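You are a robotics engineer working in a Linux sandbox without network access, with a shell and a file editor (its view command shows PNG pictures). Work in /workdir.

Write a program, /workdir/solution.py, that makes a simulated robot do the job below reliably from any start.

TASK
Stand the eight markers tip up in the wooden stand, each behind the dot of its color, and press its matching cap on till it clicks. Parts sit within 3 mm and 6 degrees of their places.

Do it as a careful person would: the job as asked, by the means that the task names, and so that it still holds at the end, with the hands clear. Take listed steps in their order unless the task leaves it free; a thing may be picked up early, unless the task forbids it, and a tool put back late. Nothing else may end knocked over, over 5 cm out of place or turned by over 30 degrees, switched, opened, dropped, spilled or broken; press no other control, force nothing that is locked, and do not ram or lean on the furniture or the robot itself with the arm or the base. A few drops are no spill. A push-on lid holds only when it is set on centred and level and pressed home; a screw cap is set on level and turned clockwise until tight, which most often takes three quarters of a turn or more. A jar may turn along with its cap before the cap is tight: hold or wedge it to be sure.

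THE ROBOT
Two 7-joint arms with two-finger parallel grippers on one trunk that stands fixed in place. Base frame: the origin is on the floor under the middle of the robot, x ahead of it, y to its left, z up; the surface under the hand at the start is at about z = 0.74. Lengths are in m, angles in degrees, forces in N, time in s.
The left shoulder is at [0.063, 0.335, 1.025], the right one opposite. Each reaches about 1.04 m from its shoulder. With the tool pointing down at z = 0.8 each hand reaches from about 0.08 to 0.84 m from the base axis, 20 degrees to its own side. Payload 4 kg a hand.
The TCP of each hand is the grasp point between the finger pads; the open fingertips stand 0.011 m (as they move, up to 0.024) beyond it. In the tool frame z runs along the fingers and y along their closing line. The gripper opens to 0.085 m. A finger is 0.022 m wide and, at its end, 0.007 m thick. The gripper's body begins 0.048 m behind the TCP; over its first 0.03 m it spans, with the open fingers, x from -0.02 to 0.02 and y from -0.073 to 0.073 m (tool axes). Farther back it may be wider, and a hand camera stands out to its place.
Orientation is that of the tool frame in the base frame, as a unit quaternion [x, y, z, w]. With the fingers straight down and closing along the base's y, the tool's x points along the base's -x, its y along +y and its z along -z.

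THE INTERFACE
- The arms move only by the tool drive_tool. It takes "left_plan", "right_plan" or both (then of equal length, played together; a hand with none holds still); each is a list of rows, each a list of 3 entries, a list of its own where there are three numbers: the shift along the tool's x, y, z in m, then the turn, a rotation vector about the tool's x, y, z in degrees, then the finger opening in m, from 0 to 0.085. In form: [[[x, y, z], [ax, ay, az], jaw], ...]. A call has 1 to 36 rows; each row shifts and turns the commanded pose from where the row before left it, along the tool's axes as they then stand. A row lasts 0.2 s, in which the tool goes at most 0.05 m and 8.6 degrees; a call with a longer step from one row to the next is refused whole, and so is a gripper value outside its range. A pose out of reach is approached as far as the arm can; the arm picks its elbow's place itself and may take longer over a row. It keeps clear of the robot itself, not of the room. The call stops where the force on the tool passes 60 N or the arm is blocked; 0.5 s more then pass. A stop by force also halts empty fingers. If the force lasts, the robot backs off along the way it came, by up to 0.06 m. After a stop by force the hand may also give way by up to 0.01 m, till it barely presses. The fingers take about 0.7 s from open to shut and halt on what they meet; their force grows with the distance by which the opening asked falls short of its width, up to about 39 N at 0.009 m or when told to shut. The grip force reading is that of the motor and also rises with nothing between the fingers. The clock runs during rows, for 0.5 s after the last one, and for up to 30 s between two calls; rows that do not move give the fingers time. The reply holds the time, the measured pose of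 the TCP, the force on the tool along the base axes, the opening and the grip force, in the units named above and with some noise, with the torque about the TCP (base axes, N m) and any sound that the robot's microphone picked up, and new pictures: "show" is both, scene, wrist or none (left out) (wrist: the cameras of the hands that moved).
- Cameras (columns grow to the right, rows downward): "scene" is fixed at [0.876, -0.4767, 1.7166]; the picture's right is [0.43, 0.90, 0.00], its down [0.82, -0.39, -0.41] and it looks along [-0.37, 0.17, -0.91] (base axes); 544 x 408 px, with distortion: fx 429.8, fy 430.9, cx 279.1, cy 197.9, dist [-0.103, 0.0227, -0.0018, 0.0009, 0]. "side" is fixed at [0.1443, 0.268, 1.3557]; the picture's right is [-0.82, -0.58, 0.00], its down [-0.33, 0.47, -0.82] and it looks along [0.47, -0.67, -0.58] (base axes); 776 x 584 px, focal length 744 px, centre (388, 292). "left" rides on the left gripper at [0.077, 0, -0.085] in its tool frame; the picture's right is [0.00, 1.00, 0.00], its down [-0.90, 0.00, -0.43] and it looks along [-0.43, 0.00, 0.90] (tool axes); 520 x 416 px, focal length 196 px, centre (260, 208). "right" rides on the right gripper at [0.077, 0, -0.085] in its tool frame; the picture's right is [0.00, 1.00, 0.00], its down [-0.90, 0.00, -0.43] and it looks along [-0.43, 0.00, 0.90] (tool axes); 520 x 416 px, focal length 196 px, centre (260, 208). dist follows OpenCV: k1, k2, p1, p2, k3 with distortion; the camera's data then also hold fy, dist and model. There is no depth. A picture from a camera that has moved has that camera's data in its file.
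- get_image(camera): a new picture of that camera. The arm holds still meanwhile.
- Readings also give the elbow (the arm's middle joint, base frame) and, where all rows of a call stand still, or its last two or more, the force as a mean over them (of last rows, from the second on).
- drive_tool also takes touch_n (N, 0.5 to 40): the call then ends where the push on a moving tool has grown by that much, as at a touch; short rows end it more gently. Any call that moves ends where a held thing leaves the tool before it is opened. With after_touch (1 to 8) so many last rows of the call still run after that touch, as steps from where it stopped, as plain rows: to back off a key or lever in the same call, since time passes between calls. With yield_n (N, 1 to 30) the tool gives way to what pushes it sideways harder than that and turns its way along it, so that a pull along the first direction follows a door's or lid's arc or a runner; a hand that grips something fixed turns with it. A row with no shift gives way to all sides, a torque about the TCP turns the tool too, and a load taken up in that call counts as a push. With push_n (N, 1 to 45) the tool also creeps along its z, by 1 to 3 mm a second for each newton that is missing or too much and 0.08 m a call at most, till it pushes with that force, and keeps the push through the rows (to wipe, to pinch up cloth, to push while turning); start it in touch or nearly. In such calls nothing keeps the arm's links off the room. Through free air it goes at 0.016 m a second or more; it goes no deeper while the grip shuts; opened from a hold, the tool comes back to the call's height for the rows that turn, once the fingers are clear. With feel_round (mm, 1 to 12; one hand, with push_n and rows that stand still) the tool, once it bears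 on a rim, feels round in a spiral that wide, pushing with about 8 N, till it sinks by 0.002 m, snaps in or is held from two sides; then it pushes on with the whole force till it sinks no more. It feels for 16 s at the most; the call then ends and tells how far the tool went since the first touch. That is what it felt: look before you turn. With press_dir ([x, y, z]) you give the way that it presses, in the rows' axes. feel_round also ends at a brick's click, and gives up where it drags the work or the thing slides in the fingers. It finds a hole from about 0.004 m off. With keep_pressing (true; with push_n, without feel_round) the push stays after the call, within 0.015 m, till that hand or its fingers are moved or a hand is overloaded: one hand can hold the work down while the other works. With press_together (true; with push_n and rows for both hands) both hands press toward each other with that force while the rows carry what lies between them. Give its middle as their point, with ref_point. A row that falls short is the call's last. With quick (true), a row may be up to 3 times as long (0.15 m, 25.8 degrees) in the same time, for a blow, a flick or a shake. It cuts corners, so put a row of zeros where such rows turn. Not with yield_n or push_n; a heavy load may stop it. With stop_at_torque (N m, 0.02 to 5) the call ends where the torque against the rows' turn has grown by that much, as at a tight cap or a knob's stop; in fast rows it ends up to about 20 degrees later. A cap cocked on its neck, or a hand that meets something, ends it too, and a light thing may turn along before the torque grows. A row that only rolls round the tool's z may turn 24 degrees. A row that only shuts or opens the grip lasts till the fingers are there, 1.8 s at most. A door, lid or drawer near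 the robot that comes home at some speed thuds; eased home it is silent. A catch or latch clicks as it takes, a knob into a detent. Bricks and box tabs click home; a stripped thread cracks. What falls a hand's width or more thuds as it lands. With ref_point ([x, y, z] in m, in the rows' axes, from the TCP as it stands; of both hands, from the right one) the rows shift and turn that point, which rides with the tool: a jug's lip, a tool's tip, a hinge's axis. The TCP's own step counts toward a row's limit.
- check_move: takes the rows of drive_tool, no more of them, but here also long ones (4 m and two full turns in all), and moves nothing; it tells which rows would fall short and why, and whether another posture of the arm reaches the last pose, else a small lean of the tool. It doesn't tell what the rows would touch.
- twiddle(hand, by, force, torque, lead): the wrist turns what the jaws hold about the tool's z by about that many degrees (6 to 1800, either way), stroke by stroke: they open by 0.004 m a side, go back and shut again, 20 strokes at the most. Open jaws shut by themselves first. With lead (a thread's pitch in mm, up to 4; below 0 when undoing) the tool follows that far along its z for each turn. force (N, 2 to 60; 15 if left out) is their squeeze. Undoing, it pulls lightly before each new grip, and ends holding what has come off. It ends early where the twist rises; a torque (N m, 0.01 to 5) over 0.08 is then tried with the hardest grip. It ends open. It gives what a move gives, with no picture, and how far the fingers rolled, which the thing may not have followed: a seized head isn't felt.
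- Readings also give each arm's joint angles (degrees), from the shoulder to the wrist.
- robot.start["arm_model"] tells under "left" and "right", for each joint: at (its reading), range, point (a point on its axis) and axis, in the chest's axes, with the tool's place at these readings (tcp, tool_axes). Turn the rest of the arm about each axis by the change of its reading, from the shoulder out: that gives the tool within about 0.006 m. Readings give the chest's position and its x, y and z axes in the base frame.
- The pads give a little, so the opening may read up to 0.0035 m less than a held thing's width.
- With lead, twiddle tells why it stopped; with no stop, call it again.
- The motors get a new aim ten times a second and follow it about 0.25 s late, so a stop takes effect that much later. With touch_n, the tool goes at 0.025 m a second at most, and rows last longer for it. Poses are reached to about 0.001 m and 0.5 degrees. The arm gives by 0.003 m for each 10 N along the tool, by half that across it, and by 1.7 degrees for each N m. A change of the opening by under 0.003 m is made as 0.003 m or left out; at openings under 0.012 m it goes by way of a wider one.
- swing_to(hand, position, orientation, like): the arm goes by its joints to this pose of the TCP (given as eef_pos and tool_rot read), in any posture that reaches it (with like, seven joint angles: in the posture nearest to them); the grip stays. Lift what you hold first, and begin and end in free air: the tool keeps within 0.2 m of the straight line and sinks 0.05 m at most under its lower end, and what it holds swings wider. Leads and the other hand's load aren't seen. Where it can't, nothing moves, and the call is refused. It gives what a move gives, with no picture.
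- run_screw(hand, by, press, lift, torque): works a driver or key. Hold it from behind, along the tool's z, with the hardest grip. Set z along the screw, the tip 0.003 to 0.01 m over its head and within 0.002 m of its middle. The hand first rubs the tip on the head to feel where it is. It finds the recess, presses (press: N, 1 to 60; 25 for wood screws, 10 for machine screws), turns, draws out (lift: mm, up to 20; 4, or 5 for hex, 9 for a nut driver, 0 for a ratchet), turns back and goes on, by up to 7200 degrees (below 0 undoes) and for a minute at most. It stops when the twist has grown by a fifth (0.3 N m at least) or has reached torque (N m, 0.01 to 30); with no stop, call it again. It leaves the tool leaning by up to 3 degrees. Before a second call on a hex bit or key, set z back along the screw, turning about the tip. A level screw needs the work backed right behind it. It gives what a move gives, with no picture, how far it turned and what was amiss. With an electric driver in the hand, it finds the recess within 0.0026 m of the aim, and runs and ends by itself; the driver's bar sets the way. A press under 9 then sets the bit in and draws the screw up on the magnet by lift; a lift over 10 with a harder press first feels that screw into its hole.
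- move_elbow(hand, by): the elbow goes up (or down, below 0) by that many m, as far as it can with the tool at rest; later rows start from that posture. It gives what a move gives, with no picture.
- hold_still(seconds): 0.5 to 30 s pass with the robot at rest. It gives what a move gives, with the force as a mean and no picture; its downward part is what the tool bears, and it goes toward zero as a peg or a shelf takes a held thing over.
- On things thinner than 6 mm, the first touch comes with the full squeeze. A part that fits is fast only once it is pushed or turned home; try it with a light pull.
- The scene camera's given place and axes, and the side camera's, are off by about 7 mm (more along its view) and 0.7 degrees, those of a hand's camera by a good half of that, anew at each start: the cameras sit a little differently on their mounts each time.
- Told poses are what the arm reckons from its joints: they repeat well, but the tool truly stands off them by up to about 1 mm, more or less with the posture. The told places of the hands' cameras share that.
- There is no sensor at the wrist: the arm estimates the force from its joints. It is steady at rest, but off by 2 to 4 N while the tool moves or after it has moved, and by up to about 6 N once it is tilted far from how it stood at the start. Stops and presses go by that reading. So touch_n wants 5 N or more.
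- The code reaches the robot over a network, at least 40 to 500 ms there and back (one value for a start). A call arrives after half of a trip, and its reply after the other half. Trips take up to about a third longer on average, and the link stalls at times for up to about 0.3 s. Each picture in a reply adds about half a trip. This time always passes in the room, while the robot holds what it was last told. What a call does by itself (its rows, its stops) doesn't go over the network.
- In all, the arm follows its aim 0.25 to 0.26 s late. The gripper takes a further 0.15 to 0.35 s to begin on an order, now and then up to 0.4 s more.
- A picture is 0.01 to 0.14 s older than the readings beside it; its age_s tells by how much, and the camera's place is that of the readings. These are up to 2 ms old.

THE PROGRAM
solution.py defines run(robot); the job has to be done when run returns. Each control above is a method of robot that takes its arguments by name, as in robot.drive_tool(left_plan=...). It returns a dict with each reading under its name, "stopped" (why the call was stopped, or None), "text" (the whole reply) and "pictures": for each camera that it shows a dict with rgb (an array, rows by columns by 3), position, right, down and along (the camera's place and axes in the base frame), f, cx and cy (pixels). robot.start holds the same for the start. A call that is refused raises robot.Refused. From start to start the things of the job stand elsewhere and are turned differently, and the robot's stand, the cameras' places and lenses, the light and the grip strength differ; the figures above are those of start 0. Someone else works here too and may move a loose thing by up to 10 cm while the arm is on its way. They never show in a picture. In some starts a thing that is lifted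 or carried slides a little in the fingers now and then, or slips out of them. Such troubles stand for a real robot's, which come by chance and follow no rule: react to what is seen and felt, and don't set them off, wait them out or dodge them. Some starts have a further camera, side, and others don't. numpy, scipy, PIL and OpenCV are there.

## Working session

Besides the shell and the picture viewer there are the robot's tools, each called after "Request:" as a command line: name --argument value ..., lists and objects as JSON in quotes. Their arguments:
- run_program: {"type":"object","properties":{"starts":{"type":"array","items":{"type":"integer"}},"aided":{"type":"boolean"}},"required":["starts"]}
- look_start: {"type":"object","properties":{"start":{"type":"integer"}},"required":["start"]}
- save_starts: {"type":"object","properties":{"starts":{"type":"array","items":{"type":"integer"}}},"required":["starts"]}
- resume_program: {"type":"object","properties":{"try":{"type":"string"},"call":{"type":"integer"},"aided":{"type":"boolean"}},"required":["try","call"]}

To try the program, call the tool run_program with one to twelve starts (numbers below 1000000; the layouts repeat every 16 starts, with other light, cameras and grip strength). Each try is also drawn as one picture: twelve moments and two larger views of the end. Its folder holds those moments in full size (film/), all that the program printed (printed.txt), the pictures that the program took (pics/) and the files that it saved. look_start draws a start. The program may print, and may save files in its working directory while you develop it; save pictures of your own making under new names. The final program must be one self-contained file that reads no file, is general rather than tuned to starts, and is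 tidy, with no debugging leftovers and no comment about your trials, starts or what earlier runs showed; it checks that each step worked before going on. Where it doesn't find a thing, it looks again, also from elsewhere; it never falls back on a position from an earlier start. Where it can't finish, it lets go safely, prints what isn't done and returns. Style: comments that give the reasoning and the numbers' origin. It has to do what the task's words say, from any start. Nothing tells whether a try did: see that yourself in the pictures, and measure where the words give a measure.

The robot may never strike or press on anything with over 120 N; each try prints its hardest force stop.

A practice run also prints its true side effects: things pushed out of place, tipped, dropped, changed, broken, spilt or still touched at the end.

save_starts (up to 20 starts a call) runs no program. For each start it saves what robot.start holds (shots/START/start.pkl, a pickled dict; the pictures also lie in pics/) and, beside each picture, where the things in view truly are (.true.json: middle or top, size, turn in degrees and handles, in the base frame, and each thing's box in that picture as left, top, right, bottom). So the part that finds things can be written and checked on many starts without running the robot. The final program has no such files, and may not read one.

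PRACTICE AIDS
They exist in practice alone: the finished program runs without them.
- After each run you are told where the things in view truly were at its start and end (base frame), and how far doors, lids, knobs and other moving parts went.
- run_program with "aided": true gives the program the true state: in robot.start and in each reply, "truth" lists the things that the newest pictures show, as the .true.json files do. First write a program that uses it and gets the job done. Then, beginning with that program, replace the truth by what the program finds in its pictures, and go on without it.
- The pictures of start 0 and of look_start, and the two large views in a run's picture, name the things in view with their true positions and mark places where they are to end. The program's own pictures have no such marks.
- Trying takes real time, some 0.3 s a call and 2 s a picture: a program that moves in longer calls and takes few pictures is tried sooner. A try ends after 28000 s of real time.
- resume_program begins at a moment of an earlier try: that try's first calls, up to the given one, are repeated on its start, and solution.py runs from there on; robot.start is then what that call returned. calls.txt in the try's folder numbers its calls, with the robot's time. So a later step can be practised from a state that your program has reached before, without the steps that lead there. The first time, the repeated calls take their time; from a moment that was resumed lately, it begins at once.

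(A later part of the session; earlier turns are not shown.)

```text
truly, at the end (base frame, m): marker stand middle [0.574, -0.372, 0.756], turned -95.0 degrees; red marker middle [0.593, -0.108, 0.76], turned -90.0 degrees; orange marker middle [0.593, -0.611, 0.76], turned -90.0 degrees; yellow marker middle [0.593, -0.014, 0.76], turned -90.0 degrees; green marker middle [0.593, -0.155, 0.76], turned -90.0 degrees; blue marker middle [0.593, -0.658, 0.76], turned -90.0 degrees; purple marker middle [0.593, -0.061, 0.76], turned -90.0 degrees; brown marker middle [0.593, -0.705, 0.76], turned -90.0 degrees; black marker middle [0.593, -0.564, 0.76], turned -90.0 degrees; red marker cap middle [0.676, -0.43, 0.759], turned -93.0 degrees; orange marker cap middle [0.659, -0.232, 0.749], turned -33.0 degrees; yellow marker cap middle [0.655, -0.338, 0.759], turned -98.0 degrees; green marker cap middle [0.671, -0.524, 0.759], turned -84.0 degrees; blue marker cap middle [0.655, -0.187, 0.759], turned -92.0 degrees; purple marker cap middle [0.652, -0.474, 0.749], turned -116.0 degrees; brown marker cap middle [0.651, -0.283, 0.759], turned -91.0 degrees
-0.1  1.6  0.6] deg [-0.08 -0.14 -0.42] None [-22.2, 36.4, 1.8, 111.1, -65.1, 37.1, -56.4] F [-1.2, 1.1, -2.1] w 0.0851 0.1 t 19.3
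go right [ 0.574  -0.3325  0.8325] err mm [-0.2 -0.8  0.2] deg [ 0.08 -0.08  0.4 ] None [11.7, 41.3, 20.1, 90.3, -16.8, 51.4, -75.4] F [0.7, 1.1, -0.5] w 0.0851 0.1 t 23.0
go right [ 0.5736 -0.333   0.8526] err mm [ 0.5 -0.6  0.5] deg [-0.21  0.09 -0.03] None [4.9, 38.8, 8.7, 88.6, -6.6, 53.1, -39.1] F [0.9, 1.0, 1.3] w 0.0851 0.2 t 26.3
go right [ 0.5261 -0.372   0.8447] err mm [-0.4  0.7 -0.8] deg [-0.01 -0.21  0.11] None [-9.5, 30.2, -5.0, 109.8, 3.2, 29.9, 2.8] F [-0.3, 0.7, -1.1] w 0.0851 0.0 t 28.3
go right [ 0.574  -0.307   0.8298] err mm [0.1 0.4 0.8] deg [-0.07  0.06 -0.1 ] None [40.1, 51.3, 42.3, 86.7, -8.5, 55.4, -94.3] F [2.2, 0.5, 1.4] w 0.0851 0.0 t 32.8
go right [ 0.6135 -0.432   0.8325] err mm [-0.1 -0.5  0.4] deg [ 0.    0.   -0.11] None [14.7, 53.4, 49.7, 79.4, -41.9, 66.4, -139.8] F [0.1, 1.3, 0.5] w 0.0851 0.1 t 37.4
go right [ 0.628 -0.705  0.82 ] err mm [-0.3  0.5  0.4] deg [ 0.12  0.14 -0.11] None [-19.6, 65.3, 45.0, 48.2, -43.5, 76.8, -127.4] F [-0.1, 1.7, 0.3] w 0.034 0.0 t 41.8
go right [ 0.628 -0.564  0.82 ] err mm [-0.5  0.2 -0.1] deg [-0.11 -0.21 -0.  ] None [-1.5, 57.3, 46.7, 70.8, -43.7, 66.3, -130.0] F [-0.8, 1.3, 1.6] w 0.034 0.1 t 45.7
go right [ 0.652 -0.474  0.835] err mm [-0.6 -0.4  0.3] deg [-0.26 -0.1   0.21] None [12.6, 51.7, 49.4, 84.2, -49.5, 53.3, -143.9] F [-0.4, 0.2, 0.8] w 0.034 0.1 t 48.4
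go right [ 0.676 -0.43   0.835] err mm [ 0.2  0.4 -1.2] deg [-0.12 -0.07  0.04] None [15.7, 53.1, 48.5, 80.5, -48.7, 54.6, -146.1] F [-0.7, 1.4, -0.3] w 0.034 0.0 t 51.0
go right [ 0.651 -0.283  0.835] err mm [-0.9 -0.2  1. ] deg [0.01 0.28 0.25] None [30.4, 49.2, 46.8, 87.4, -47.1, 51.1, -144.1] F [-0.2, 1.1, -0.7] w 0.034 0.0 t 54.0
go right [ 0.659 -0.232  0.835] err mm [-0.5 -0.7  0. ] deg [-0.01  0.36 -0.11] None [33.9, 50.6, 46.0, 84.0, -46.1, 52.2, -146.3] F [-0.6, 0.8, 1.4] w 0.034 0.0 t 56.5
go right [ 0.628 -0.155  0.83 ] err mm [ 0.2  0.  -0.3] deg [-0.23 -0.55 -0.01] None [42.0, 55.2, 49.8, 76.1, -43.1, 64.3, -168.6] F [-1.1, -0.3, -0.1] w 0.034 0.1 t 59.2
go right [ 0.628 -0.014  0.83 ] err mm [-0.1 -1.9 -0.2] deg [-0.34  0.25 -0.24] None [55.9, 81.3, 98.3, 59.2, -86.6, 98.7, -175.9] F [0.8, 0.6, -0.2] w 0.034 0.0 t 62.8
go right [ 0.4  -0.45  0.95] err mm [-2.7  0.6 -0.7] deg [ 0.32 -0.32 -0.32] None [32.1, 23.0, 70.2, 112.3, -25.2, 61.8, -41.3] F [0.4, 0.4, 0.3] w 0.0851 0.2 t 67.7

start 3: the program ran to its end; ended at 60 s after 59 calls; force stops 0; side effects: none; picture: runs/004_start3/film.png
truly, at the start (base frame, m): marker stand middle [0.526, -0.399, 0.756], turned -101.0 degrees; red marker middle [0.593, -0.158, 0.76], turned -90.0 degrees; orange marker middle [0.593, -0.661, 0.76], turned -90.0 degrees; yellow marker middle [0.593, -0.064, 0.76], turned -90.0 degrees; green marker middle [0.593, -0.205, 0.76], turned -90.0 degrees; blue marker middle [0.593, -0.708, 0.76], turned -90.0 degrees; purple marker middle [0.593, -0.111, 0.76], turned -90.0 degrees; brown marker middle [0.593, -0.755, 0.76], turned -90.0 degrees; black marker middle [0.593, -0.614, 0.76], turned -90.0 degrees; red marker cap middle [0.639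, -0.485, 0.759], turned -84.0 degrees; orange marker cap middle [0.626, -0.261, 0.759], turned -111.0 degrees; yellow marker cap middle [0.681, -0.395, 0.759], turned -74.0 degrees; green marker cap middle [0.73, -0.48, 0.749], turned 23.0 degrees; blue marker cap middle [0.621, -0.317, 0.749], turned -7.0 degrees; purple marker cap middle [0.637, -0.577, 0.759], turned -66.0 degrees; brown marker cap middle [0.731, -0.399, 0.749], turned 136.0 degrees
truly, at the end (base frame, m): marker stand middle [0.526, -0.399, 0.756], turned -101.0 degrees; red marker middle [0.593, -0.158, 0.76], turned -90.0 degrees; orange marker middle [0.593, -0.661, 0.76], turned -90.0 degrees; yellow marker middle [0.593, -0.064, 0.76], turned -90.0 degrees; green marker middle [0.593, -0.205, 0.76], turned -90.0 degrees; blue marker middle [0.593, -0.708, 0.76], turned -90.0 degrees; purple marker middle [0.593, -0.111, 0.76], turned -90.0 degrees; brown marker middle [0.593, -0.755, 0.76], turned -90.0 degrees; black marker middle [0.593, -0.614, 0.76], turned -90.0 degrees; red marker cap middle [0.639, -0.485, 0.759], turned -84.0 degrees; orange marker cap middle [0.626, -0.261, 0.759], turned -111.0 degrees; yellow marker cap middle [0.681, -0.395, 0.759], turned -74.0 degrees; green marker cap middle [0.73, -0.48, 0.749], turned 23.0 degrees; blue marker cap middle [0.621, -0.317, 0.749], turned -7.0 degrees; purple marker cap middle [0.637, -0.577, 0.759], turned -66.0 degrees; brown marker cap middle [0.731, -0.399, 0.749], turned 136.0 degrees
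.8325] err mm [-0.6 -0.1  0.3] deg [ 0.16 -0.    0.32] None [8.9, 36.4, 19.3, 100.3, -16.0, 46.0, -71.7] F [-0.1, -0.2, -0.5] w 0.0851 0.0 t 20.4
go right [ 0.5253 -0.3594  0.8526] err mm [ 0.5 -0.4  0.6] deg [-0.11  0.04  0.23] None [1.4, 33.8, 7.8, 98.7, -5.7, 47.9, -36.0] F [1.3, 1.6, -1.1] w 0.0851 0.0 t 23.2
go right [ 0.4781 -0.399   0.8447] err mm [-0.7  1.  -0.2] deg [ 0.13 -0.1  -0.22] None [-16.2, 26.3, -7.1, 117.7, 2.8, 26.2, 7.5] F [0.6, 0.8, -0.6] w 0.0851 0.0 t 24.9
go right [ 0.526  -0.334   0.8298] err mm [-0.2  0.5 -0.5] deg [-0.16  0.07  0.32] None [42.8, 47.3, 45.2, 98.9, -8.9, 47.7, -91.0] F [1.7, 1.3, 2.6] w 0.0851 0.1 t 28.9
go right [ 0.5655 -0.459   0.8325] err mm [-0.5 -0.7  0.1] deg [-0.23  0.34 -0.23] None [14.7, 50.3, 52.5, 89.0, -43.0, 62.8, -132.0] F [1.5, 1.7, 0.5] w 0.0851 0.1 t 32.8
go right [ 0.628 -0.755  0.82 ] err mm [ 0.5  0.5 -0.1] deg [0.11 0.02 0.12] None [-26.7, 70.3, 46.2, 34.6, -45.4, 82.9, -128.5] F [2.0, 1.2, 0.8] w 0.034 0.2 t 35.9
go right [ 0.628 -0.614  0.82 ] err mm [-0.3 -0.7  1. ] deg [-0.34 -0.21 -0.01] None [-6.9, 60.0, 48.3, 64.7, -45.3, 69.9, -127.1] F [0.7, 1.0, 0.1] w 0.034 0.0 t 38.3
go right [ 0.639 -0.485  0.835] err mm [ 0.2 -0.3  1.6] deg [ 0.4  -0.09 -0.27] None [12.3, 51.4, 51.1, 86.2, -51.4, 53.9, -142.4] F [0.9, 1.1, -0.1] w 0.034 0.0 t 40.7
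go right [ 0.73  -0.48   0.835] err mm [-0.2  0.1 -0.1] deg [-0.28  0.14 -0.35] None [8.3, 60.6, 50.7, 63.2, -49.7, 63.5, -153.2] F [-0.3, 0.7, -1.2] w 0.034 0.2 t 42.9
go right [ 0.731 -0.399  0.835] err mm [0.  0.3 0.6] deg [-0.1  -0.07 -0.19] None [15.9, 58.9, 50.2, 67.0, -49.6, 61.6, -151.2] F [1.1, 0.7, -1.3] w 0.034 0.1 t 45.0
go right [ 0.621 -0.317  0.835] err mm [-0.2  0.5 -0.3] deg [ 0.17 -0.29 -0.1 ] None [30.4, 46.9, 49.5, 95.3, -50.7, 48.0, -139.1] F [0.5, 0.1, -1.0] w 0.034 0.0 t 47.5
go right [ 0.626 -0.261  0.835] err mm [ 0.  -0.7 -0.3] deg [-0.13  0.14  0.23] None [35.0, 47.6, 48.5, 92.8, -49.1, 48.9, -140.8] F [0.9, 1.8, 0.2] w 0.034 0.0 t 49.4
go right [ 0.628 -0.205  0.83 ] err mm [ 0.  -0.5  0.3] deg [-0.34 -0.09 -0.12] None [40.1, 56.1, 55.5, 78.9, -47.7, 66.2, -160.2] F [2.6, -0.1, 1.4] w 0.034 0.1 t 51.3
go right [ 0.628 -0.064  0.83 ] err mm [ 1.   1.  -0.1] deg [-0.46 -0.09 -0.13] None [50.9, 63.6, 62.2, 65.9, -53.9, 75.4, -175.6] F [-0.4, 1.1, 0.2] w 0.034 0.1 t 53.6
go right [ 0.4  -0.45  0.95] err mm [0.6 0.1 0. ] deg [0.08 0.08 0.  ] None [16.9, 16.5, 46.2, 111.1, -14.0, 58.2, -54.4] F [0.5, 0.1, 1.7] w 0.0851 0.1 t 58.3

start 4: the program ran to its end; ended at 70 s after 56 calls; force stops 0; side effects: none; picture: runs/004_start4/film.png
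truly, at the start (base frame, m): marker stand middle [0.511, -0.369, 0.756], turned -77.0 degrees; red marker middle [0.593, -0.108, 0.76], turned -90.0 degrees; orange marker middle [0.593, -0.611, 0.76], turned -90.0 degrees; yellow marker middle [0.593, -0.014, 0.76], turned -90.0 degrees; green marker middle [0.593, -0.155, 0.76], turned -90.0 degrees; blue marker middle [0.593, -0.658, 0.76], turned -90.0 degrees; purple marker middle [0.593, -0.061, 0.76], turned -90.0 degrees; brown marker middle [0.593, -0.705, 0.76], turned -90.0 degrees; black marker middle [0.593, -0.564, 0.76], turned -90.0 degrees; red marker cap middle [0.625, -0.406, 0.759], turned -121.0 degrees; orange marker cap middle [0.605, -0.235, 0.749], turned -91.0 degrees; yellow marker cap middle [0.625, -0.309, 0.759], turned -80.0 degrees; green marker cap middle [0.751, -0.542, 0.749], turned -180.0 degrees; blue marker cap middle [0.696, -0.223, 0.759], turned -54.0 degrees; purple marker cap middle [0.614, -0.512, 0.759], turned -93.0 degrees; brown marker cap middle [0.649, -0.237, 0.759], turned -62.0 degrees
truly, at the end (base frame, m): marker stand middle [0.511, -0.369, 0.756], turned -77.0 degrees; red marker middle [0.593, -0.108, 0.76], turned -90.0 degrees; orange marker middle [0.593, -0.611, 0.76], turned -90.0 degrees; yellow marker middle [0.593, -0.014, 0.76], turned -90.0 degrees; green marker middle [0.593, -0.155, 0.76], turned -90.0 degrees; blue marker middle [0.593, -0.658, 0.76], turned -90.0 degrees; purple marker middle [0.593, -0.061, 0.76], turned -90.0 degrees; brown marker middle [0.593, -0.705, 0.76], turned -90.0 degrees; black marker middle [0.593, -0.564, 0.76], turned -90.0 degrees; red marker cap middle [0.625, -0.406, 0.759], turned -121.0 degrees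; orange marker cap middle [0.605, -0.235, 0.749], turned -91.0 degrees; yellow marker cap middle [0.625, -0.309, 0.759], turned -80.0 degrees; green marker cap middle [0.751, -0.542, 0.749], turned -180.0 degrees; blue marker cap middle [0.696, -0.223, 0.759], turned -54.0 degrees; purple marker cap middle [0.614, -0.512, 0.759], turned -93.0 degrees; brown marker cap middle [0.649, -0.237, 0.759], turned -62.0 degrees
7  0.2] deg [-0.08 -0.21  0.1 ] None [-25.9, 32.3, 2.0, 121.9, -70.8, 36.6, -44.5] F [0.9, 1.4, 2.0] w 0.0852 0.1 t 19.1
go right [ 0.511  -0.3295  0.8325] err mm [ 0.6 -0.5  0.1] deg [ 0.24  0.08 -0.16] None [13.7, 35.3, 20.9, 103.2, -17.2, 44.8, -74.1] F [0.3, 0.5, 0.1] w 0.0852 0.1 t 22.8
go right [ 0.5115 -0.3299  0.8525] err mm [ 0.3 -0.1  0.1] deg [-0.12  0.3   0.08] None [6.3, 32.5, 9.3, 101.5, -6.7, 46.7, -38.6] F [-2.0, 0.8, -0.7] w 0.0852 0.1 t 26.1
go right [ 0.4631 -0.369   0.8447] err mm [-0.9  1.  -0.8] deg [-0.13 -0.33  0.22] None [-10.0, 24.4, -4.8, 121.5, 2.7, 24.0, 3.6] F [1.8, -0.1, 1.3] w 0.0852 0.1 t 28.1
go right [ 0.511  -0.304   0.8298] err mm [-0.2 -0.1  0.2] deg [ 0.43 -0.43 -0.07] None [47.4, 46.7, 46.2, 100.4, -10.1, 48.3, -93.6] F [-2.3, 0.0, 1.8] w 0.0852 0.2 t 32.6
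go right [ 0.5505 -0.429   0.8325] err mm [-0.2 -0.6 -0.1] deg [-0.46  0.23 -0.  ] None [19.8, 48.8, 54.2, 93.7, -43.7, 61.0, -132.6] F [0.8, 0.4, 0.4] w 0.0852 0.1 t 37.1
go right [ 0.628 -0.705  0.82 ] err mm [-0.4  1.3 -1.5] deg [0.68 0.02 0.25] None [-19.2, 66.1, 47.5, 48.1, -46.2, 77.9, -126.1] F [1.2, -0.4, 0.2] w 0.0344 0.1 t 40.8
go right [ 0.628 -0.564  0.82 ] err mm [ 0.5 -1.1 -0.7] deg [ 0.11 -0.09  0.  ] None [-0.7, 58.5, 49.5, 70.3, -46.3, 67.9, -128.6] F [-0.3, -0.4, 0.6] w 0.0344 0.1 t 44.4
go right [ 0.751 -0.542  0.835] err mm [ 0.2 -1.  -1. ] deg [-0.12  0.41 -0.27] None [0.2, 65.6, 52.1, 50.4, -50.9, 69.4, -158.1] F [0.2, 1.0, 1.3] w 0.0344 0.0 t 48.1
go right [ 0.625 -0.406  0.835] err mm [-0.1 -0.7 -0.4] deg [-0.26 -0.07 -0.21] None [22.1, 48.8, 51.9, 93.1, -52.0, 50.4, -139.2] F [0.8, 0.4, 0.2] w 0.0344 0.0 t 51.4
go right [ 0.649 -0.237  0.835] err mm [-0.6  0.8 -0.3] deg [-0.32 -0.01  0.16] None [35.8, 50.2, 48.5, 87.1, -48.6, 51.5, -143.6] F [-0.1, -0.3, 2.2] w 0.0344 0.0 t 54.6
go right [ 0.605 -0.235  0.835] err mm [-0.7 -0.2  0.3] deg [-0.19 -0.01  0.14] None [39.3, 46.0, 49.2, 96.7, -49.8, 47.2, -139.1] F [0.2, 1.7, 0.0] w 0.0344 0.0 t 57.1
go right [ 0.628 -0.155  0.83 ] err mm [ 0.6 -0.4 -0. ] deg [-0.34 -0.32 -0.01] None [43.0, 56.4, 52.9, 75.6, -45.6, 66.3, -167.3] F [1.1, -0.2, 0.8] w 0.0344 0.1 t 59.8
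go right [ 0.628 -0.014  0.83 ] err mm [-0.5 -1.9 -0.3] deg [-0.22  0.02 -0.24] None [56.0, 82.0, 99.9, 59.6, -88.0, 99.5, -175.7] F [0.0, 1.5, 0.0] w 0.0344 0.0 t 63.5
go right [ 0.4  -0.45  0.95] err mm [-1.9  0.4  0.2] deg [ 0.32 -0.16 -0.32] None [32.8, 24.0, 71.9, 112.0, -26.1, 62.7, -40.1] F [0.8, 2.1, 0.0] w 0.0848 0.1 t 68.4

start 5: the program ran to its end; ended at 59 s after 56 calls; force stops 0; side effects: none; picture: runs/004_start5/film.png
truly, at the start (base frame, m): marker stand middle [0.617, -0.377, 0.756], turned -92.0 degrees; red marker middle [0.693, -0.108, 0.76], turned -90.0 degrees; orange marker middle [0.693, -0.611, 0.76], turned -90.0 degrees; yellow marker middle [0.693, -0.014, 0.76], turned -90.0 degrees; green marker middle [0.693, -0.155, 0.76], turned -90.0 degrees; blue marker middle [0.693, -0.658, 0.76], turned -90.0 degrees; purple marker middle [0.693, -0.061, 0.76], turned -90.0 degrees; brown marker middle [0.693, -0.705, 0.76], turned -90.0 degrees; black marker middle [0.693, -0.564, 0.76], turned -90.0 degrees; red marker cap middle [0.72, -0.311, 0.759], turned -64.0 degrees; orange marker cap middle [0.702, -0.219, 0.759], turned -108.0 degrees; yellow marker cap middle [0.741, -0.432, 0.759], turned -84.0 degrees; green marker cap middle [0.778, -0.561, 0.759], turned -91.0 degrees; blue marker cap middle [0.756, -0.224, 0.759], turned -101.0 degrees; purple marker cap middle [0.763, -0.493, 0.749], turned -137.0 degrees; brown marker cap middle [0.719, -0.378, 0.759], turned -126.0 degrees
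truly, at the end (base frame, m): marker stand middle [0.617, -0.377, 0.756], turned -92.0 degrees; red marker middle [0.693, -0.108, 0.76], turned -90.0 degrees; orange marker middle [0.693, -0.611, 0.76], turned -90.0 degrees; yellow marker middle [0.693, -0.014, 0.76], turned -90.0 degrees; green marker middle [0.693, -0.155, 0.76], turned -90.0 degrees; blue marker middle [0.693, -0.658, 0.76], turned -90.0 degrees; purple marker middle [0.693, -0.061, 0.76], turned -90.0 degrees; brown marker middle [0.693, -0.705, 0.76], turned -90.0 degrees; black marker middle [0.693, -0.564, 0.76], turned -90.0 degrees; red marker cap middle [0.72, -0.311, 0.759], turned -64.0 degrees; orange marker cap middle [0.702, -0.219, 0.759], turned -108.0 degrees; yellow marker cap middle [0.741, -0.432, 0.759], turned -84.0 degrees; green marker cap middle [0.778, -0.561, 0.759], turned -91.0 degrees; blue marker cap middle [0.756, -0.224, 0.759], turned -101.0 degrees; purple marker cap middle [0.763, -0.493, 0.749], turned -137.0 degrees; brown marker cap middle [0.719, -0.378, 0.759], turned -126.0 degrees
eg [ 0.07 -0.11 -0.11] None [-18.3, 40.1, 5.9, 102.5, -62.6, 41.2, -62.4] F [0.7, -0.2, 1.0] w 0.0853 0.0 t 15.9
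go right [ 0.617  -0.3375  0.8325] err mm [ 1.  -1.   0.1] deg [-0.32 -0.16  0.16] None [11.3, 46.2, 22.1, 80.2, -18.6, 56.9, -75.2] F [1.0, 0.2, 0.2] w 0.0853 0.0 t 18.9
go right [ 0.6175 -0.3385  0.8523] err mm [ 0.2  0.8 -0. ] deg [-0.17  0.19  0.33] None [5.1, 44.0, 10.8, 78.2, -8.5, 58.8, -37.5] F [0.4, -2.5, -0.4] w 0.0853 0.2 t 21.5
go right [ 0.5691 -0.377   0.8447] err mm [-0.1 -0.3  0.3] deg [ 0.03 -0.21 -0.34] None [-8.0, 34.2, -2.7, 101.3, 0.8, 34.4, 4.9] F [2.0, -0.7, 1.0] w 0.0853 0.1 t 23.2
go right [ 0.617  -0.312   0.8298] err mm [-1.3  1.3 -0. ] deg [ 0.27 -0.2   0.21] None [36.3, 55.0, 42.1, 77.6, -10.1, 59.6, -92.3] F [1.0, -0.4, 0.6] w 0.0853 0.1 t 27.0
go right [ 0.6565 -0.437   0.8325] err mm [ 1.   0.  -0.1] deg [-0.11  0.34 -0.23] None [11.2, 58.0, 48.6, 67.2, -41.8, 72.1, -144.8] F [0.4, -0.5, -0.3] w 0.0853 0.1 t 30.8
go right [ 0.728 -0.705  0.82 ] err mm [-9.  32.3  1.6] deg [-0.35  0.02  0.33] None [-27.0, 80.3, 45.1, 2.2, -46.0, 95.3, -151.2] F [1.3, -1.7, 0.0] w 0.0338 0.1 t 35.0
go right [ 0.728 -0.564  0.82 ] err mm [-0.5 -0.8 -0.6] deg [ 0.01  0.02 -0.34] None [-8.5, 69.2, 44.6, 37.1, -43.0, 80.7, -146.4] F [1.1, -0.5, 0.4] w 0.0338 0.0 t 38.1
go right [ 0.763 -0.493  0.835] err mm [-0.5 -0.2 -0.7] deg [-0.01  0.22 -0.09] None [2.8, 63.8, 46.4, 51.2, -45.9, 67.1, -159.0] F [0.5, -1.5, -0.8] w 0.0338 0.2 t 41.0
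go right [ 0.741 -0.432  0.835] err mm [0.1 0.3 0.2] deg [ 0.12 -0.44  0.09] None [10.8, 59.4, 46.8, 63.2, -46.9, 61.6, -153.7] F [-0.3, -2.8, 1.0] w 0.0338 0.0 t 42.8
go right [ 0.72  -0.311  0.835] err mm [ 0.1 -1.  -0.9] deg [-0.22  0.05 -0.04] None [22.4, 56.0, 44.9, 70.6, -44.7, 57.7, -152.0] F [1.1, -2.4, 0.9] w 0.0338 0.1 t 45.8
go right [ 0.702 -0.219  0.835] err mm [-0.9 -0.4 -0.4] deg [-0.18  0.12  0.07] None [30.6, 54.3, 43.2, 73.3, -43.3, 55.7, -151.7] F [0.5, -2.2, 0.1] w 0.0338 0.1 t 48.5
go right [ 0.728 -0.155  0.83 ] err mm [ 0.5  0.1 -0.1] deg [-0.23 -0.09 -0.01] None [31.6, 68.6, 57.4, 44.8, -52.0, 81.4, -175.0] F [0.8, -1.2, 0.4] w 0.0338 0.2 t 50.4
go right [ 0.728 -0.014  0.83 ] err mm [ -0.4 -99.8   0.3] deg [ 0.   -0.09  0.  ] None [36.6, 81.3, 97.7, 40.3, -90.4, 98.5, -175.8] F [0.8, -0.9, -0.6] w 0.0338 0.0 t 53.2
go right [ 0.4  -0.45  0.95] err mm [ 1.6 -2.1 -0.9] deg [ 0.16 -0.16  0.4 ] None [35.7, 30.1, 80.7, 111.6, -32.8, 66.8, -31.8] F [1.6, -1.9, -1.1] w 0.0853 0.1 t 58.2

start 6: the program ran to its end; ended at 65 s after 56 calls; force stops 0; side effects: none; picture: runs/004_start6/film.png
truly, at the start (base frame, m): marker stand middle [0.576, -0.339, 0.756], turned -90.0 degrees; red marker middle [0.593, -0.108, 0.76], turned -90.0 degrees; orange marker middle [0.593, -0.611, 0.76], turned -90.0 degrees; yellow marker middle [0.593, -0.014, 0.76], turned -90.0 degrees; green marker middle [0.593, -0.155, 0.76], turned -90.0 degrees; blue marker middle [0.593, -0.658, 0.76], turned -90.0 degrees; purple marker middle [0.593, -0.061, 0.76], turned -90.0 degrees; brown marker middle [0.593, -0.705, 0.76], turned -90.0 degrees; black marker middle [0.593, -0.564, 0.76], turned -90.0 degrees; red marker cap middle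 [0.684, -0.434, 0.749], turned -45.0 degrees; orange marker cap middle [0.662, -0.247, 0.759], turned -101.0 degrees; yellow marker cap middle [0.711, -0.383, 0.759], turned -110.0 degrees; green marker cap middle [0.611, -0.521, 0.749], turned 174.0 degrees; blue marker cap middle [0.682, -0.158, 0.759], turned -116.0 degrees; purple marker cap middle [0.664, -0.509, 0.759], turned -121.0 degrees; brown marker cap middle [0.705, -0.34, 0.759], turned -118.0 degrees
truly, at the end (base frame, m): marker stand middle [0.576, -0.339, 0.756], turned -90.0 degrees; red marker middle [0.593, -0.108, 0.76], turned -90.0 degrees; orange marker middle [0.593, -0.611, 0.76], turned -90.0 degrees; yellow marker middle [0.593, -0.014, 0.76], turned -90.0 degrees; green marker middle [0.593, -0.155, 0.76], turned -90.0 degrees; blue marker middle [0.593, -0.658, 0.76], turned -90.0 degrees; purple marker middle [0.593, -0.061, 0.76], turned -90.0 degrees; brown marker middle [0.593, -0.705, 0.76], turned -90.0 degrees; black marker middle [0.593, -0.564, 0.76], turned -90.0 degrees; red marker cap middle [0.684, -0.434, 0.749], turned -45.0 degrees; orange marker cap middle [0.662, -0.247, 0.759], turned -101.0 degrees; yellow marker cap middle [0.711, -0.383, 0.759], turned -110.0 degrees; green marker cap middle [0.611, -0.521, 0.749], turned 174.0 degrees; blue marker cap middle [0.682, -0.158, 0.759], turned -116.0 degrees; purple marker cap middle [0.664, -0.509, 0.759], turned -121.0 degrees; brown marker cap middle [0.705, -0.34, 0.759], turned -118.0 degrees
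] err mm [ 0.5  1.1 -0.2] deg [-0.21  0.01  0.19] None [-19.4, 35.9, -0.2, 112.4, -66.9, 33.8, -57.5] F [0.0, 2.6, -0.5] w 0.0853 0.1 t 17.3
go right [ 0.576  -0.2995  0.8325] err mm [ 0.2 -0.6  0.3] deg [-0.   -0.16 -0.16] None [15.3, 41.6, 20.0, 89.6, -16.9, 51.7, -79.6] F [0.5, 0.1, 1.1] w 0.0853 0.1 t 20.9
go right [ 0.5762 -0.3001  0.8529] err mm [0.1 0.6 0. ] deg [ 0.11 -0.04  0.23] None [8.3, 39.1, 8.4, 88.0, -6.7, 53.3, -42.6] F [0.5, 0.4, 0.3] w 0.0853 0.1 t 24.2
go right [ 0.5281 -0.339   0.8447] err mm [-0.3  0.2 -0.6] deg [-0.21 -0.21 -0.25] None [-4.2, 30.2, -4.1, 109.7, 4.2, 30.0, -2.8] F [1.6, 2.3, 1.1] w 0.0853 0.1 t 26.1
go right [ 0.576  -0.274   0.8298] err mm [-0.3  0.2  0.1] deg [-0.24 -0.04  0.18] None [42.1, 52.1, 40.8, 84.1, -7.7, 57.9, -97.9] F [0.4, 0.3, 1.0] w 0.0853 0.0 t 30.3
go right [ 0.6155 -0.399   0.8325] err mm [-0.1 -0.7 -0.2] deg [ 0.    0.46 -0.23] None [17.7, 53.1, 49.0, 79.6, -41.1, 66.3, -143.7] F [-0.4, 1.0, 0.3] w 0.0853 0.1 t 34.5
go right [ 0.628 -0.705  0.82 ] err mm [-1.2 -0.7 -2.1] deg [0.46 0.02 0.13] None [-20.2, 65.4, 43.9, 48.0, -42.8, 76.6, -127.2] F [-0.5, 1.3, 0.3] w 0.034 0.0 t 37.9
go right [ 0.628 -0.564  0.82 ] err mm [ 0.9 -0.3  0.8] deg [-0.45 -0.21 -0.47] None [-1.5, 57.1, 46.3, 70.6, -43.1, 66.0, -130.8] F [-1.0, 0.5, -0.2] w 0.034 0.0 t 40.6
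go right [ 0.611 -0.521  0.835] err mm [-0.7 -0.4  0.6] deg [ 0.09 -0.12  0.12] None [8.7, 49.2, 49.9, 90.2, -50.4, 50.9, -141.1] F [-0.1, 2.1, 0.8] w 0.034 0.1 t 43.0
go right [ 0.684 -0.434  0.835] err mm [ 0.7 -0.1 -0.7] deg [-0.03  0.14 -0.41] None [14.7, 54.1, 48.3, 77.9, -48.0, 55.9, -148.0] F [0.6, 0.2, -0.3] w 0.034 0.1 t 45.4
go right [ 0.711 -0.383  0.835] err mm [ 0.   0.3 -0.4] deg [0.1  0.16 0.1 ] None [17.5, 55.8, 47.1, 72.6, -47.0, 57.9, -150.0] F [-0.9, 1.2, 0.7] w 0.034 0.2 t 48.5
go right [ 0.662 -0.247  0.835] err mm [-0.2 -0.7  0.3] deg [-0.51 -0.12 -0.11] None [32.9, 50.4, 46.1, 84.5, -46.1, 51.4, -146.3] F [0.0, 1.1, 0.2] w 0.034 0.0 t 51.9
go right [ 0.628 -0.155  0.83 ] err mm [-0.6 -0.5  1. ] deg [ 0.12 -0.09 -0.11] None [41.4, 55.0, 49.3, 75.7, -42.9, 64.9, -168.7] F [0.1, 1.3, 1.1] w 0.034 0.0 t 54.3
go right [ 0.628 -0.014  0.83 ] err mm [-1.2  0.6  0.6] deg [-0.36  0.02  0.45] None [56.3, 80.3, 96.4, 59.4, -84.7, 97.3, -175.5] F [-0.2, 0.0, 1.1] w 0.034 0.1 t 57.5
go right [ 0.4  -0.45  0.95] err mm [-0.5 -0.6  0. ] deg [ 0.32 -0.   -0.16] None [32.3, 24.2, 71.4, 111.6, -26.2, 63.0, -40.1] F [0.9, 1.7, 2.1] w 0.0853 0.0 t 62.9

start 7: the program ran to its end; ended at 75 s after 56 calls; force stops 0; side effects: none; picture: runs/004_start7/film.png
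truly, at the start (base frame, m): marker stand middle [0.555, -0.338, 0.756], turned -93.0 degrees; red marker middle [0.593, -0.108, 0.76], turned -90.0 degrees; orange marker middle [0.593, -0.611, 0.76], turned -90.0 degrees; yellow marker middle [0.593, -0.014, 0.76], turned -90.0 degrees; green marker middle [0.593, -0.155, 0.76], turned -90.0 degrees; blue marker middle [0.593, -0.658, 0.76], turned -90.0 degrees; purple marker middle [0.593, -0.061, 0.76], turned -90.0 degrees; brown marker middle [0.593, -0.705, 0.76], turned -90.0 degrees; black marker middle [0.593, -0.564, 0.76], turned -90.0 degrees; red marker cap middle [0.694, -0.424, 0.759], turned -95.0 degrees; orange marker cap middle [0.726, -0.248, 0.749], turned 80.0 degrees; yellow marker cap middle [0.63, -0.244, 0.749], turned 3.0 degrees; green marker cap middle [0.639, -0.434, 0.759], turned -105.0 degrees; blue marker cap middle [0.721, -0.165, 0.759], turned -84.0 degrees; purple marker cap middle [0.636, -0.503, 0.759], turned -83.0 degrees; brown marker cap middle [0.712, -0.343, 0.759], turned -96.0 degrees
truly, at the end (base frame, m): marker stand middle [0.555, -0.338, 0.756], turned -93.0 degrees; red marker middle [0.593, -0.108, 0.76], turned -90.0 degrees; orange marker middle [0.593, -0.611, 0.76], turned -90.0 degrees; yellow marker middle [0.593, -0.014, 0.76], turned -90.0 degrees; green marker middle [0.593, -0.155, 0.76], turned -90.0 degrees; blue marker middle [0.593, -0.658, 0.76], turned -90.0 degrees; purple marker middle [0.593, -0.061, 0.76], turned -90.0 degrees; brown marker middle [0.593, -0.705, 0.76], turned -90.0 degrees; black marker middle [0.593, -0.564, 0.76], turned -90.0 degrees; red marker cap middle [0.694, -0.424, 0.759], turned -95.0 degrees; orange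 marker cap middle [0.726, -0.248, 0.749], turned 80.0 degrees; yellow marker cap middle [0.63, -0.244, 0.749], turned 3.0 degrees; green marker cap middle [0.639, -0.434, 0.759], turned -105.0 degrees; blue marker cap middle [0.721, -0.165, 0.759], turned -84.0 degrees; purple marker cap middle [0.636, -0.503, 0.759], turned -83.0 degrees; brown marker cap middle [0.712, -0.343, 0.759], turned -96.0 degrees
.4 0.9 0.7] deg [-0.01  0.2   0.16] None [-18.5, 34.4, 2.5, 116.0, -70.2, 35.3, -53.1] F [-0.9, 0.6, 0.9] w 0.0851 0.1 t 19.4
go right [ 0.555  -0.2985  0.8325] err mm [ 1.1 -1.1 -0.4] deg [-0.   -0.16 -0.32] None [17.2, 39.7, 22.0, 94.2, -18.4, 49.4, -78.0] F [-0.5, -1.2, 0.9] w 0.0851 0.1 t 23.4
go right [ 0.5558 -0.2992  0.8522] err mm [-0.2  0.   0.6] deg [-0.15 -0.06  0.33] None [10.1, 36.9, 10.4, 92.7, -7.9, 50.9, -41.4] F [0.3, -0.6, -1.3] w 0.0851 0.1 t 26.9
go right [ 0.5071 -0.338   0.8447] err mm [-0.1  0.8 -0.5] deg [0.23 0.02 0.02] None [-3.7, 28.3, -3.1, 113.5, 2.1, 28.3, -0.6] F [0.2, -0.2, 0.0] w 0.0851 0.0 t 28.9
go right [ 0.555  -0.273   0.8298] err mm [-0.1  0.4 -0.3] deg [-0.4  -0.04  0.18] None [45.5, 51.2, 43.7, 88.6, -9.5, 56.0, -96.9] F [-0.7, -0.5, -0.5] w 0.0851 0.1 t 33.6
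go right [ 0.5945 -0.398   0.8325] err mm [-0.4  0.1  0.6] deg [ 0.34 -0.11 -0.11] None [20.2, 51.5, 51.7, 85.3, -43.3, 64.4, -140.0] F [0.2, 0.3, -1.2] w 0.0851 0.0 t 38.4
go right [ 0.628 -0.705  0.82 ] err mm [1.8 1.3 1.8] deg [0.   0.25 0.  ] None [-18.8, 66.0, 47.6, 47.6, -45.6, 77.9, -127.0] F [-0.3, -0.3, 0.3] w 0.0339 0.0 t 43.2
go right [ 0.628 -0.564  0.82 ] err mm [-0.1  1.  -0.1] deg [-0.34 -0.21 -0.01] None [-0.5, 58.0, 49.0, 71.0, -45.6, 67.1, -129.0] F [-0.1, 0.6, 0.5] w 0.0339 0.0 t 47.2
go right [ 0.639 -0.434  0.835] err mm [0.  1.3 0.7] deg [-0.12  0.03 -0.07] None [18.6, 50.5, 51.8, 88.9, -51.6, 52.5, -141.3] F [0.1, 0.1, 0.4] w 0.0339 0.0 t 50.6
go right [ 0.712 -0.343  0.835] err mm [ 0.7 -0.4 -0.6] deg [-0.23  0.18 -0.36] None [22.3, 56.7, 50.1, 72.8, -49.4, 59.1, -149.1] F [-0.7, -0.1, 1.0] w 0.0339 0.1 t 53.7
go right [ 0.726 -0.248  0.835] err mm [ 0.3 -0.9 -0.3] deg [-0.46 -0.    0.2 ] None [28.4, 58.1, 48.3, 67.8, -47.6, 60.3, -151.4] F [0.7, -1.0, 0.5] w 0.0339 0.0 t 56.6
go right [ 0.63  -0.244  0.835] err mm [ 0.4 -0.1  0.1] deg [-0.02 -0.21 -0.01] None [36.4, 48.3, 48.7, 91.6, -49.5, 49.5, -141.2] F [0.2, 0.1, 1.1] w 0.0339 0.1 t 60.3
go right [ 0.628 -0.155  0.83 ] err mm [ 0.  -0.2  0.1] deg [-0.34  0.02 -0.01] None [42.7, 56.3, 52.3, 75.3, -45.1, 66.4, -167.6] F [0.0, -1.0, 0.8] w 0.0339 0.0 t 64.2
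go right [ 0.628 -0.014  0.83 ] err mm [ 0.7 -2.3  0.5] deg [-0.23  0.02 -0.12] None [55.8, 82.0, 100.0, 59.4, -88.2, 99.6, -175.6] F [0.4, 0.2, 0.0] w 0.0339 0.2 t 68.2
go right [ 0.4  -0.45  0.95] err mm [ 1.2 -1.7 -2.2] deg [0.4  0.08 0.08] None [32.3, 25.5, 72.5, 111.5, -27.7, 63.4, -38.1] F [0.8, 0.4, -0.1] w 0.0851 0.1 t 73.5

start 8: the program ran to its end; ended at 67 s after 59 calls; force stops 0; side effects: none; picture: runs/004_start8/film.png
truly, at the start (base frame, m): marker stand middle [0.531, -0.352, 0.756], turned 85.0 degrees; red marker middle [0.593, -0.108, 0.76], turned -90.0 degrees; orange marker middle [0.593, -0.611, 0.76], turned -90.0 degrees; yellow marker middle [0.593, -0.014, 0.76], turned -90.0 degrees; green marker middle [0.593, -0.155, 0.76], turned -90.0 degrees; blue marker middle [0.593, -0.658, 0.76], turned -90.0 degrees; purple marker middle [0.593, -0.061, 0.76], turned -90.0 degrees; brown marker middle [0.593, -0.705, 0.76], turned -90.0 degrees; black marker middle [0.593, -0.564, 0.76], turned -90.0 degrees; red marker cap middle [0.608, -0.484, 0.759], turned -66.0 degrees; orange marker cap middle [0.614, -0.361, 0.749], turned -80.0 degrees; yellow marker cap middle [0.702, -0.345, 0.749], turned 94.0 degrees; green marker cap middle [0.683, -0.54, 0.759], turned -68.0 degrees; blue marker cap middle [0.741, -0.194, 0.759], turned -63.0 degrees; purple marker cap middle [0.688, -0.469, 0.749], turned -77.0 degrees; brown marker cap middle [0.638, -0.281, 0.759], turned -60.0 degrees
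truly, at the end (base frame, m): marker stand middle [0.531, -0.352, 0.756], turned 85.0 degrees; red marker middle [0.593, -0.108, 0.76], turned -90.0 degrees; orange marker middle [0.593, -0.611, 0.76], turned -90.0 degrees; yellow marker middle [0.593, -0.014, 0.76], turned -90.0 degrees; green marker middle [0.593, -0.155, 0.76], turned -90.0 degrees; blue marker middle [0.593, -0.658, 0.76], turned -90.0 degrees; purple marker middle [0.593, -0.061, 0.76], turned -90.0 degrees; brown marker middle [0.593, -0.705, 0.76], turned -90.0 degrees; black marker middle [0.593, -0.564, 0.76], turned -90.0 degrees; red marker cap middle [0.608, -0.484, 0.759], turned -66.0 degrees; orange marker cap middle [0.614, -0.361, 0.749], turned -80.0 degrees; yellow marker cap middle [0.702, -0.345, 0.749], turned 94.0 degrees; green marker cap middle [0.683, -0.54, 0.759], turned -68.0 degrees; blue marker cap middle [0.741, -0.194, 0.759], turned -63.0 degrees; purple marker cap middle [0.688, -0.469, 0.749], turned -77.0 degrees; brown marker cap middle [0.638, -0.281, 0.759], turned -60.0 degrees
.2] deg [-0.08  0.08  0.  ] None [16.9, 37.4, 22.9, 99.3, -18.7, 47.2, -75.4] F [-0.2, 0.1, 2.8] w 0.0851 0.0 t 22.1
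go right [ 0.5309 -0.3131  0.8526] err mm [-0.2  1.3 -0.2] deg [-0.15 -0.06  0.44] None [9.5, 34.4, 11.1, 98.0, -8.2, 48.4, -39.4] F [-0.5, -2.2, 1.4] w 0.0851 0.1 t 24.9
go right [ 0.4831 -0.352   0.8447] err mm [-1.  -0.4 -0.7] deg [ 0.13  0.13 -0.22] None [-5.7, 26.1, -2.6, 117.9, 1.2, 26.1, 2.2] F [1.0, -0.8, 2.2] w 0.0851 0.0 t 26.9
go right [ 0.531  -0.287   0.8298] err mm [ 0.1 -0.1  0.1] deg [-0.16 -0.    0.  ] None [47.3, 49.2, 45.9, 94.8, -10.7, 52.4, -94.7] F [-0.5, -0.5, 2.5] w 0.0851 0.0 t 31.0
go right [ 0.5705 -0.412   0.8325] err mm [ 0.1 -1.5 -0.5] deg [-0.    0.23  0.11] None [20.5, 50.4, 53.7, 90.0, -44.2, 63.0, -135.5] F [-0.1, -1.5, 2.1] w 0.0851 0.0 t 35.1
go right [ 0.628 -0.705  0.82 ] err mm [-1.3  0.3 -0.2] deg [ 0.35  0.25 -0.22] None [-18.8, 66.3, 49.0, 48.1, -47.3, 78.4, -126.2] F [0.0, -0.8, 3.1] w 0.0346 0.0 t 38.3
go right [ 0.628 -0.564  0.82 ] err mm [-0.9  0.3 -0.3] deg [-0.45 -0.21 -0.36] None [0.3, 58.5, 50.9, 71.2, -47.1, 67.7, -128.4] F [0.2, -1.2, 1.9] w 0.0346 0.0 t 40.8
go right [ 0.608 -0.484  0.835] err mm [ 0.1 -0.6  0.7] deg [ 0.14 -0.07 -0.42] None [15.0, 49.6, 54.1, 93.1, -53.9, 52.0, -138.4] F [-1.1, -1.3, 3.3] w 0.0346 0.1 t 43.1
go right [ 0.688 -0.469  0.835] err mm [0.5 0.2 0. ] deg [ 0.09 -0.24 -0.  ] None [12.6, 56.5, 52.7, 75.8, -52.5, 59.0, -146.0] F [0.5, -0.7, 2.5] w 0.0346 0.1 t 45.5
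go right [ 0.614 -0.361  0.835] err mm [-0.1 -0.7  0.1] deg [-0.07  0.06  0.04] None [27.4, 47.5, 52.1, 96.1, -52.3, 49.3, -137.5] F [-0.4, -1.8, 3.4] w 0.0346 0.1 t 48.7
go right [ 0.702 -0.345  0.835] err mm [-0.3  0.2 -0.6] deg [-0.33  0.41 -0.29] None [23.5, 56.2, 51.5, 75.4, -50.6, 58.8, -147.5] F [0.2, -2.6, 3.5] w 0.0346 0.0 t 51.7
go right [ 0.741 -0.194  0.835] err mm [-0.4 -0.7  0.1] deg [-0.12 -0.13  0.47] None [31.1, 61.0, 49.8, 61.2, -49.3, 63.9, -153.1] F [0.5, -2.1, 3.9] w 0.0346 0.1 t 54.2
go right [ 0.628 -0.155  0.83 ] err mm [-0.5 -0.1  1.2] deg [ 0.12  0.14 -0.11] None [42.8, 56.4, 53.0, 75.4, -45.9, 67.0, -167.2] F [0.0, -0.9, 2.6] w 0.0346 0.1 t 56.6
go right [ 0.628 -0.014  0.83 ] err mm [-1.1  0.  -0.5] deg [-0.35  0.14  0.33] None [56.2, 80.7, 97.0, 59.3, -85.4, 97.8, -175.5] F [0.1, -2.2, 2.9] w 0.0346 0.0 t 59.6
go right [ 0.4  -0.45  0.95] err mm [ 0.8  0.6 -0.3] deg [ 0.16 -0.    0.  ] None [30.6, 22.6, 67.5, 111.5, -23.9, 61.7, -42.9] F [0.9, -0.9, 1.5] w 0.0851 0.0 t 64.7

start 9: the program ran to its end; ended at 77 s after 53 calls; force stops 0; side effects: none; picture: runs/004_start9/film.png
truly, at the start (base frame, m): marker stand middle [0.56, -0.408, 0.756], turned -88.0 degrees; red marker middle [0.643, -0.158, 0.76], turned -90.0 degrees; orange marker middle [0.643, -0.661, 0.76], turned -90.0 degrees; yellow marker middle [0.643, -0.064, 0.76], turned -90.0 degrees; green marker middle [0.643, -0.205, 0.76], turned -90.0 degrees; blue marker middle [0.643, -0.708, 0.76], turned -90.0 degrees; purple marker middle [0.643, -0.111, 0.76], turned -90.0 degrees; brown marker middle [0.643, -0.755, 0.76], turned -90.0 degrees; black marker middle [0.643, -0.614, 0.76], turned -90.0 degrees; red marker cap middle [0.728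, -0.484, 0.759], turned -110.0 degrees; orange marker cap middle [0.67, -0.303, 0.759], turned -90.0 degrees; yellow marker cap middle [0.634, -0.362, 0.759], turned -89.0 degrees; green marker cap middle [0.668, -0.495, 0.759], turned -73.0 degrees; blue marker cap middle [0.749, -0.209, 0.759], turned -117.0 degrees; purple marker cap middle [0.634, -0.417, 0.759], turned -97.0 degrees; brown marker cap middle [0.709, -0.367, 0.759], turned -94.0 degrees
truly, at the end (base frame, m): marker stand middle [0.56, -0.408, 0.756], turned -88.0 degrees; red marker middle [0.643, -0.158, 0.76], turned -90.0 degrees; orange marker middle [0.643, -0.661, 0.76], turned -90.0 degrees; yellow marker middle [0.643, -0.064, 0.76], turned -90.0 degrees; green marker middle [0.643, -0.205, 0.76], turned -90.0 degrees; blue marker middle [0.643, -0.708, 0.76], turned -90.0 degrees; purple marker middle [0.643, -0.111, 0.76], turned -90.0 degrees; brown marker middle [0.643, -0.755, 0.76], turned -90.0 degrees; black marker middle [0.643, -0.614, 0.76], turned -90.0 degrees; red marker cap middle [0.728, -0.484, 0.759], turned -110.0 degrees; orange marker cap middle [0.67, -0.303, 0.759], turned -90.0 degrees; yellow marker cap middle [0.634, -0.362, 0.759], turned -89.0 degrees; green marker cap middle [0.668, -0.495, 0.759], turned -73.0 degrees; blue marker cap middle [0.749, -0.209, 0.759], turned -117.0 degrees; purple marker cap middle [0.634, -0.417, 0.759], turned -97.0 degrees; brown marker cap middle [0.709, -0.367, 0.759], turned -94.0 degrees
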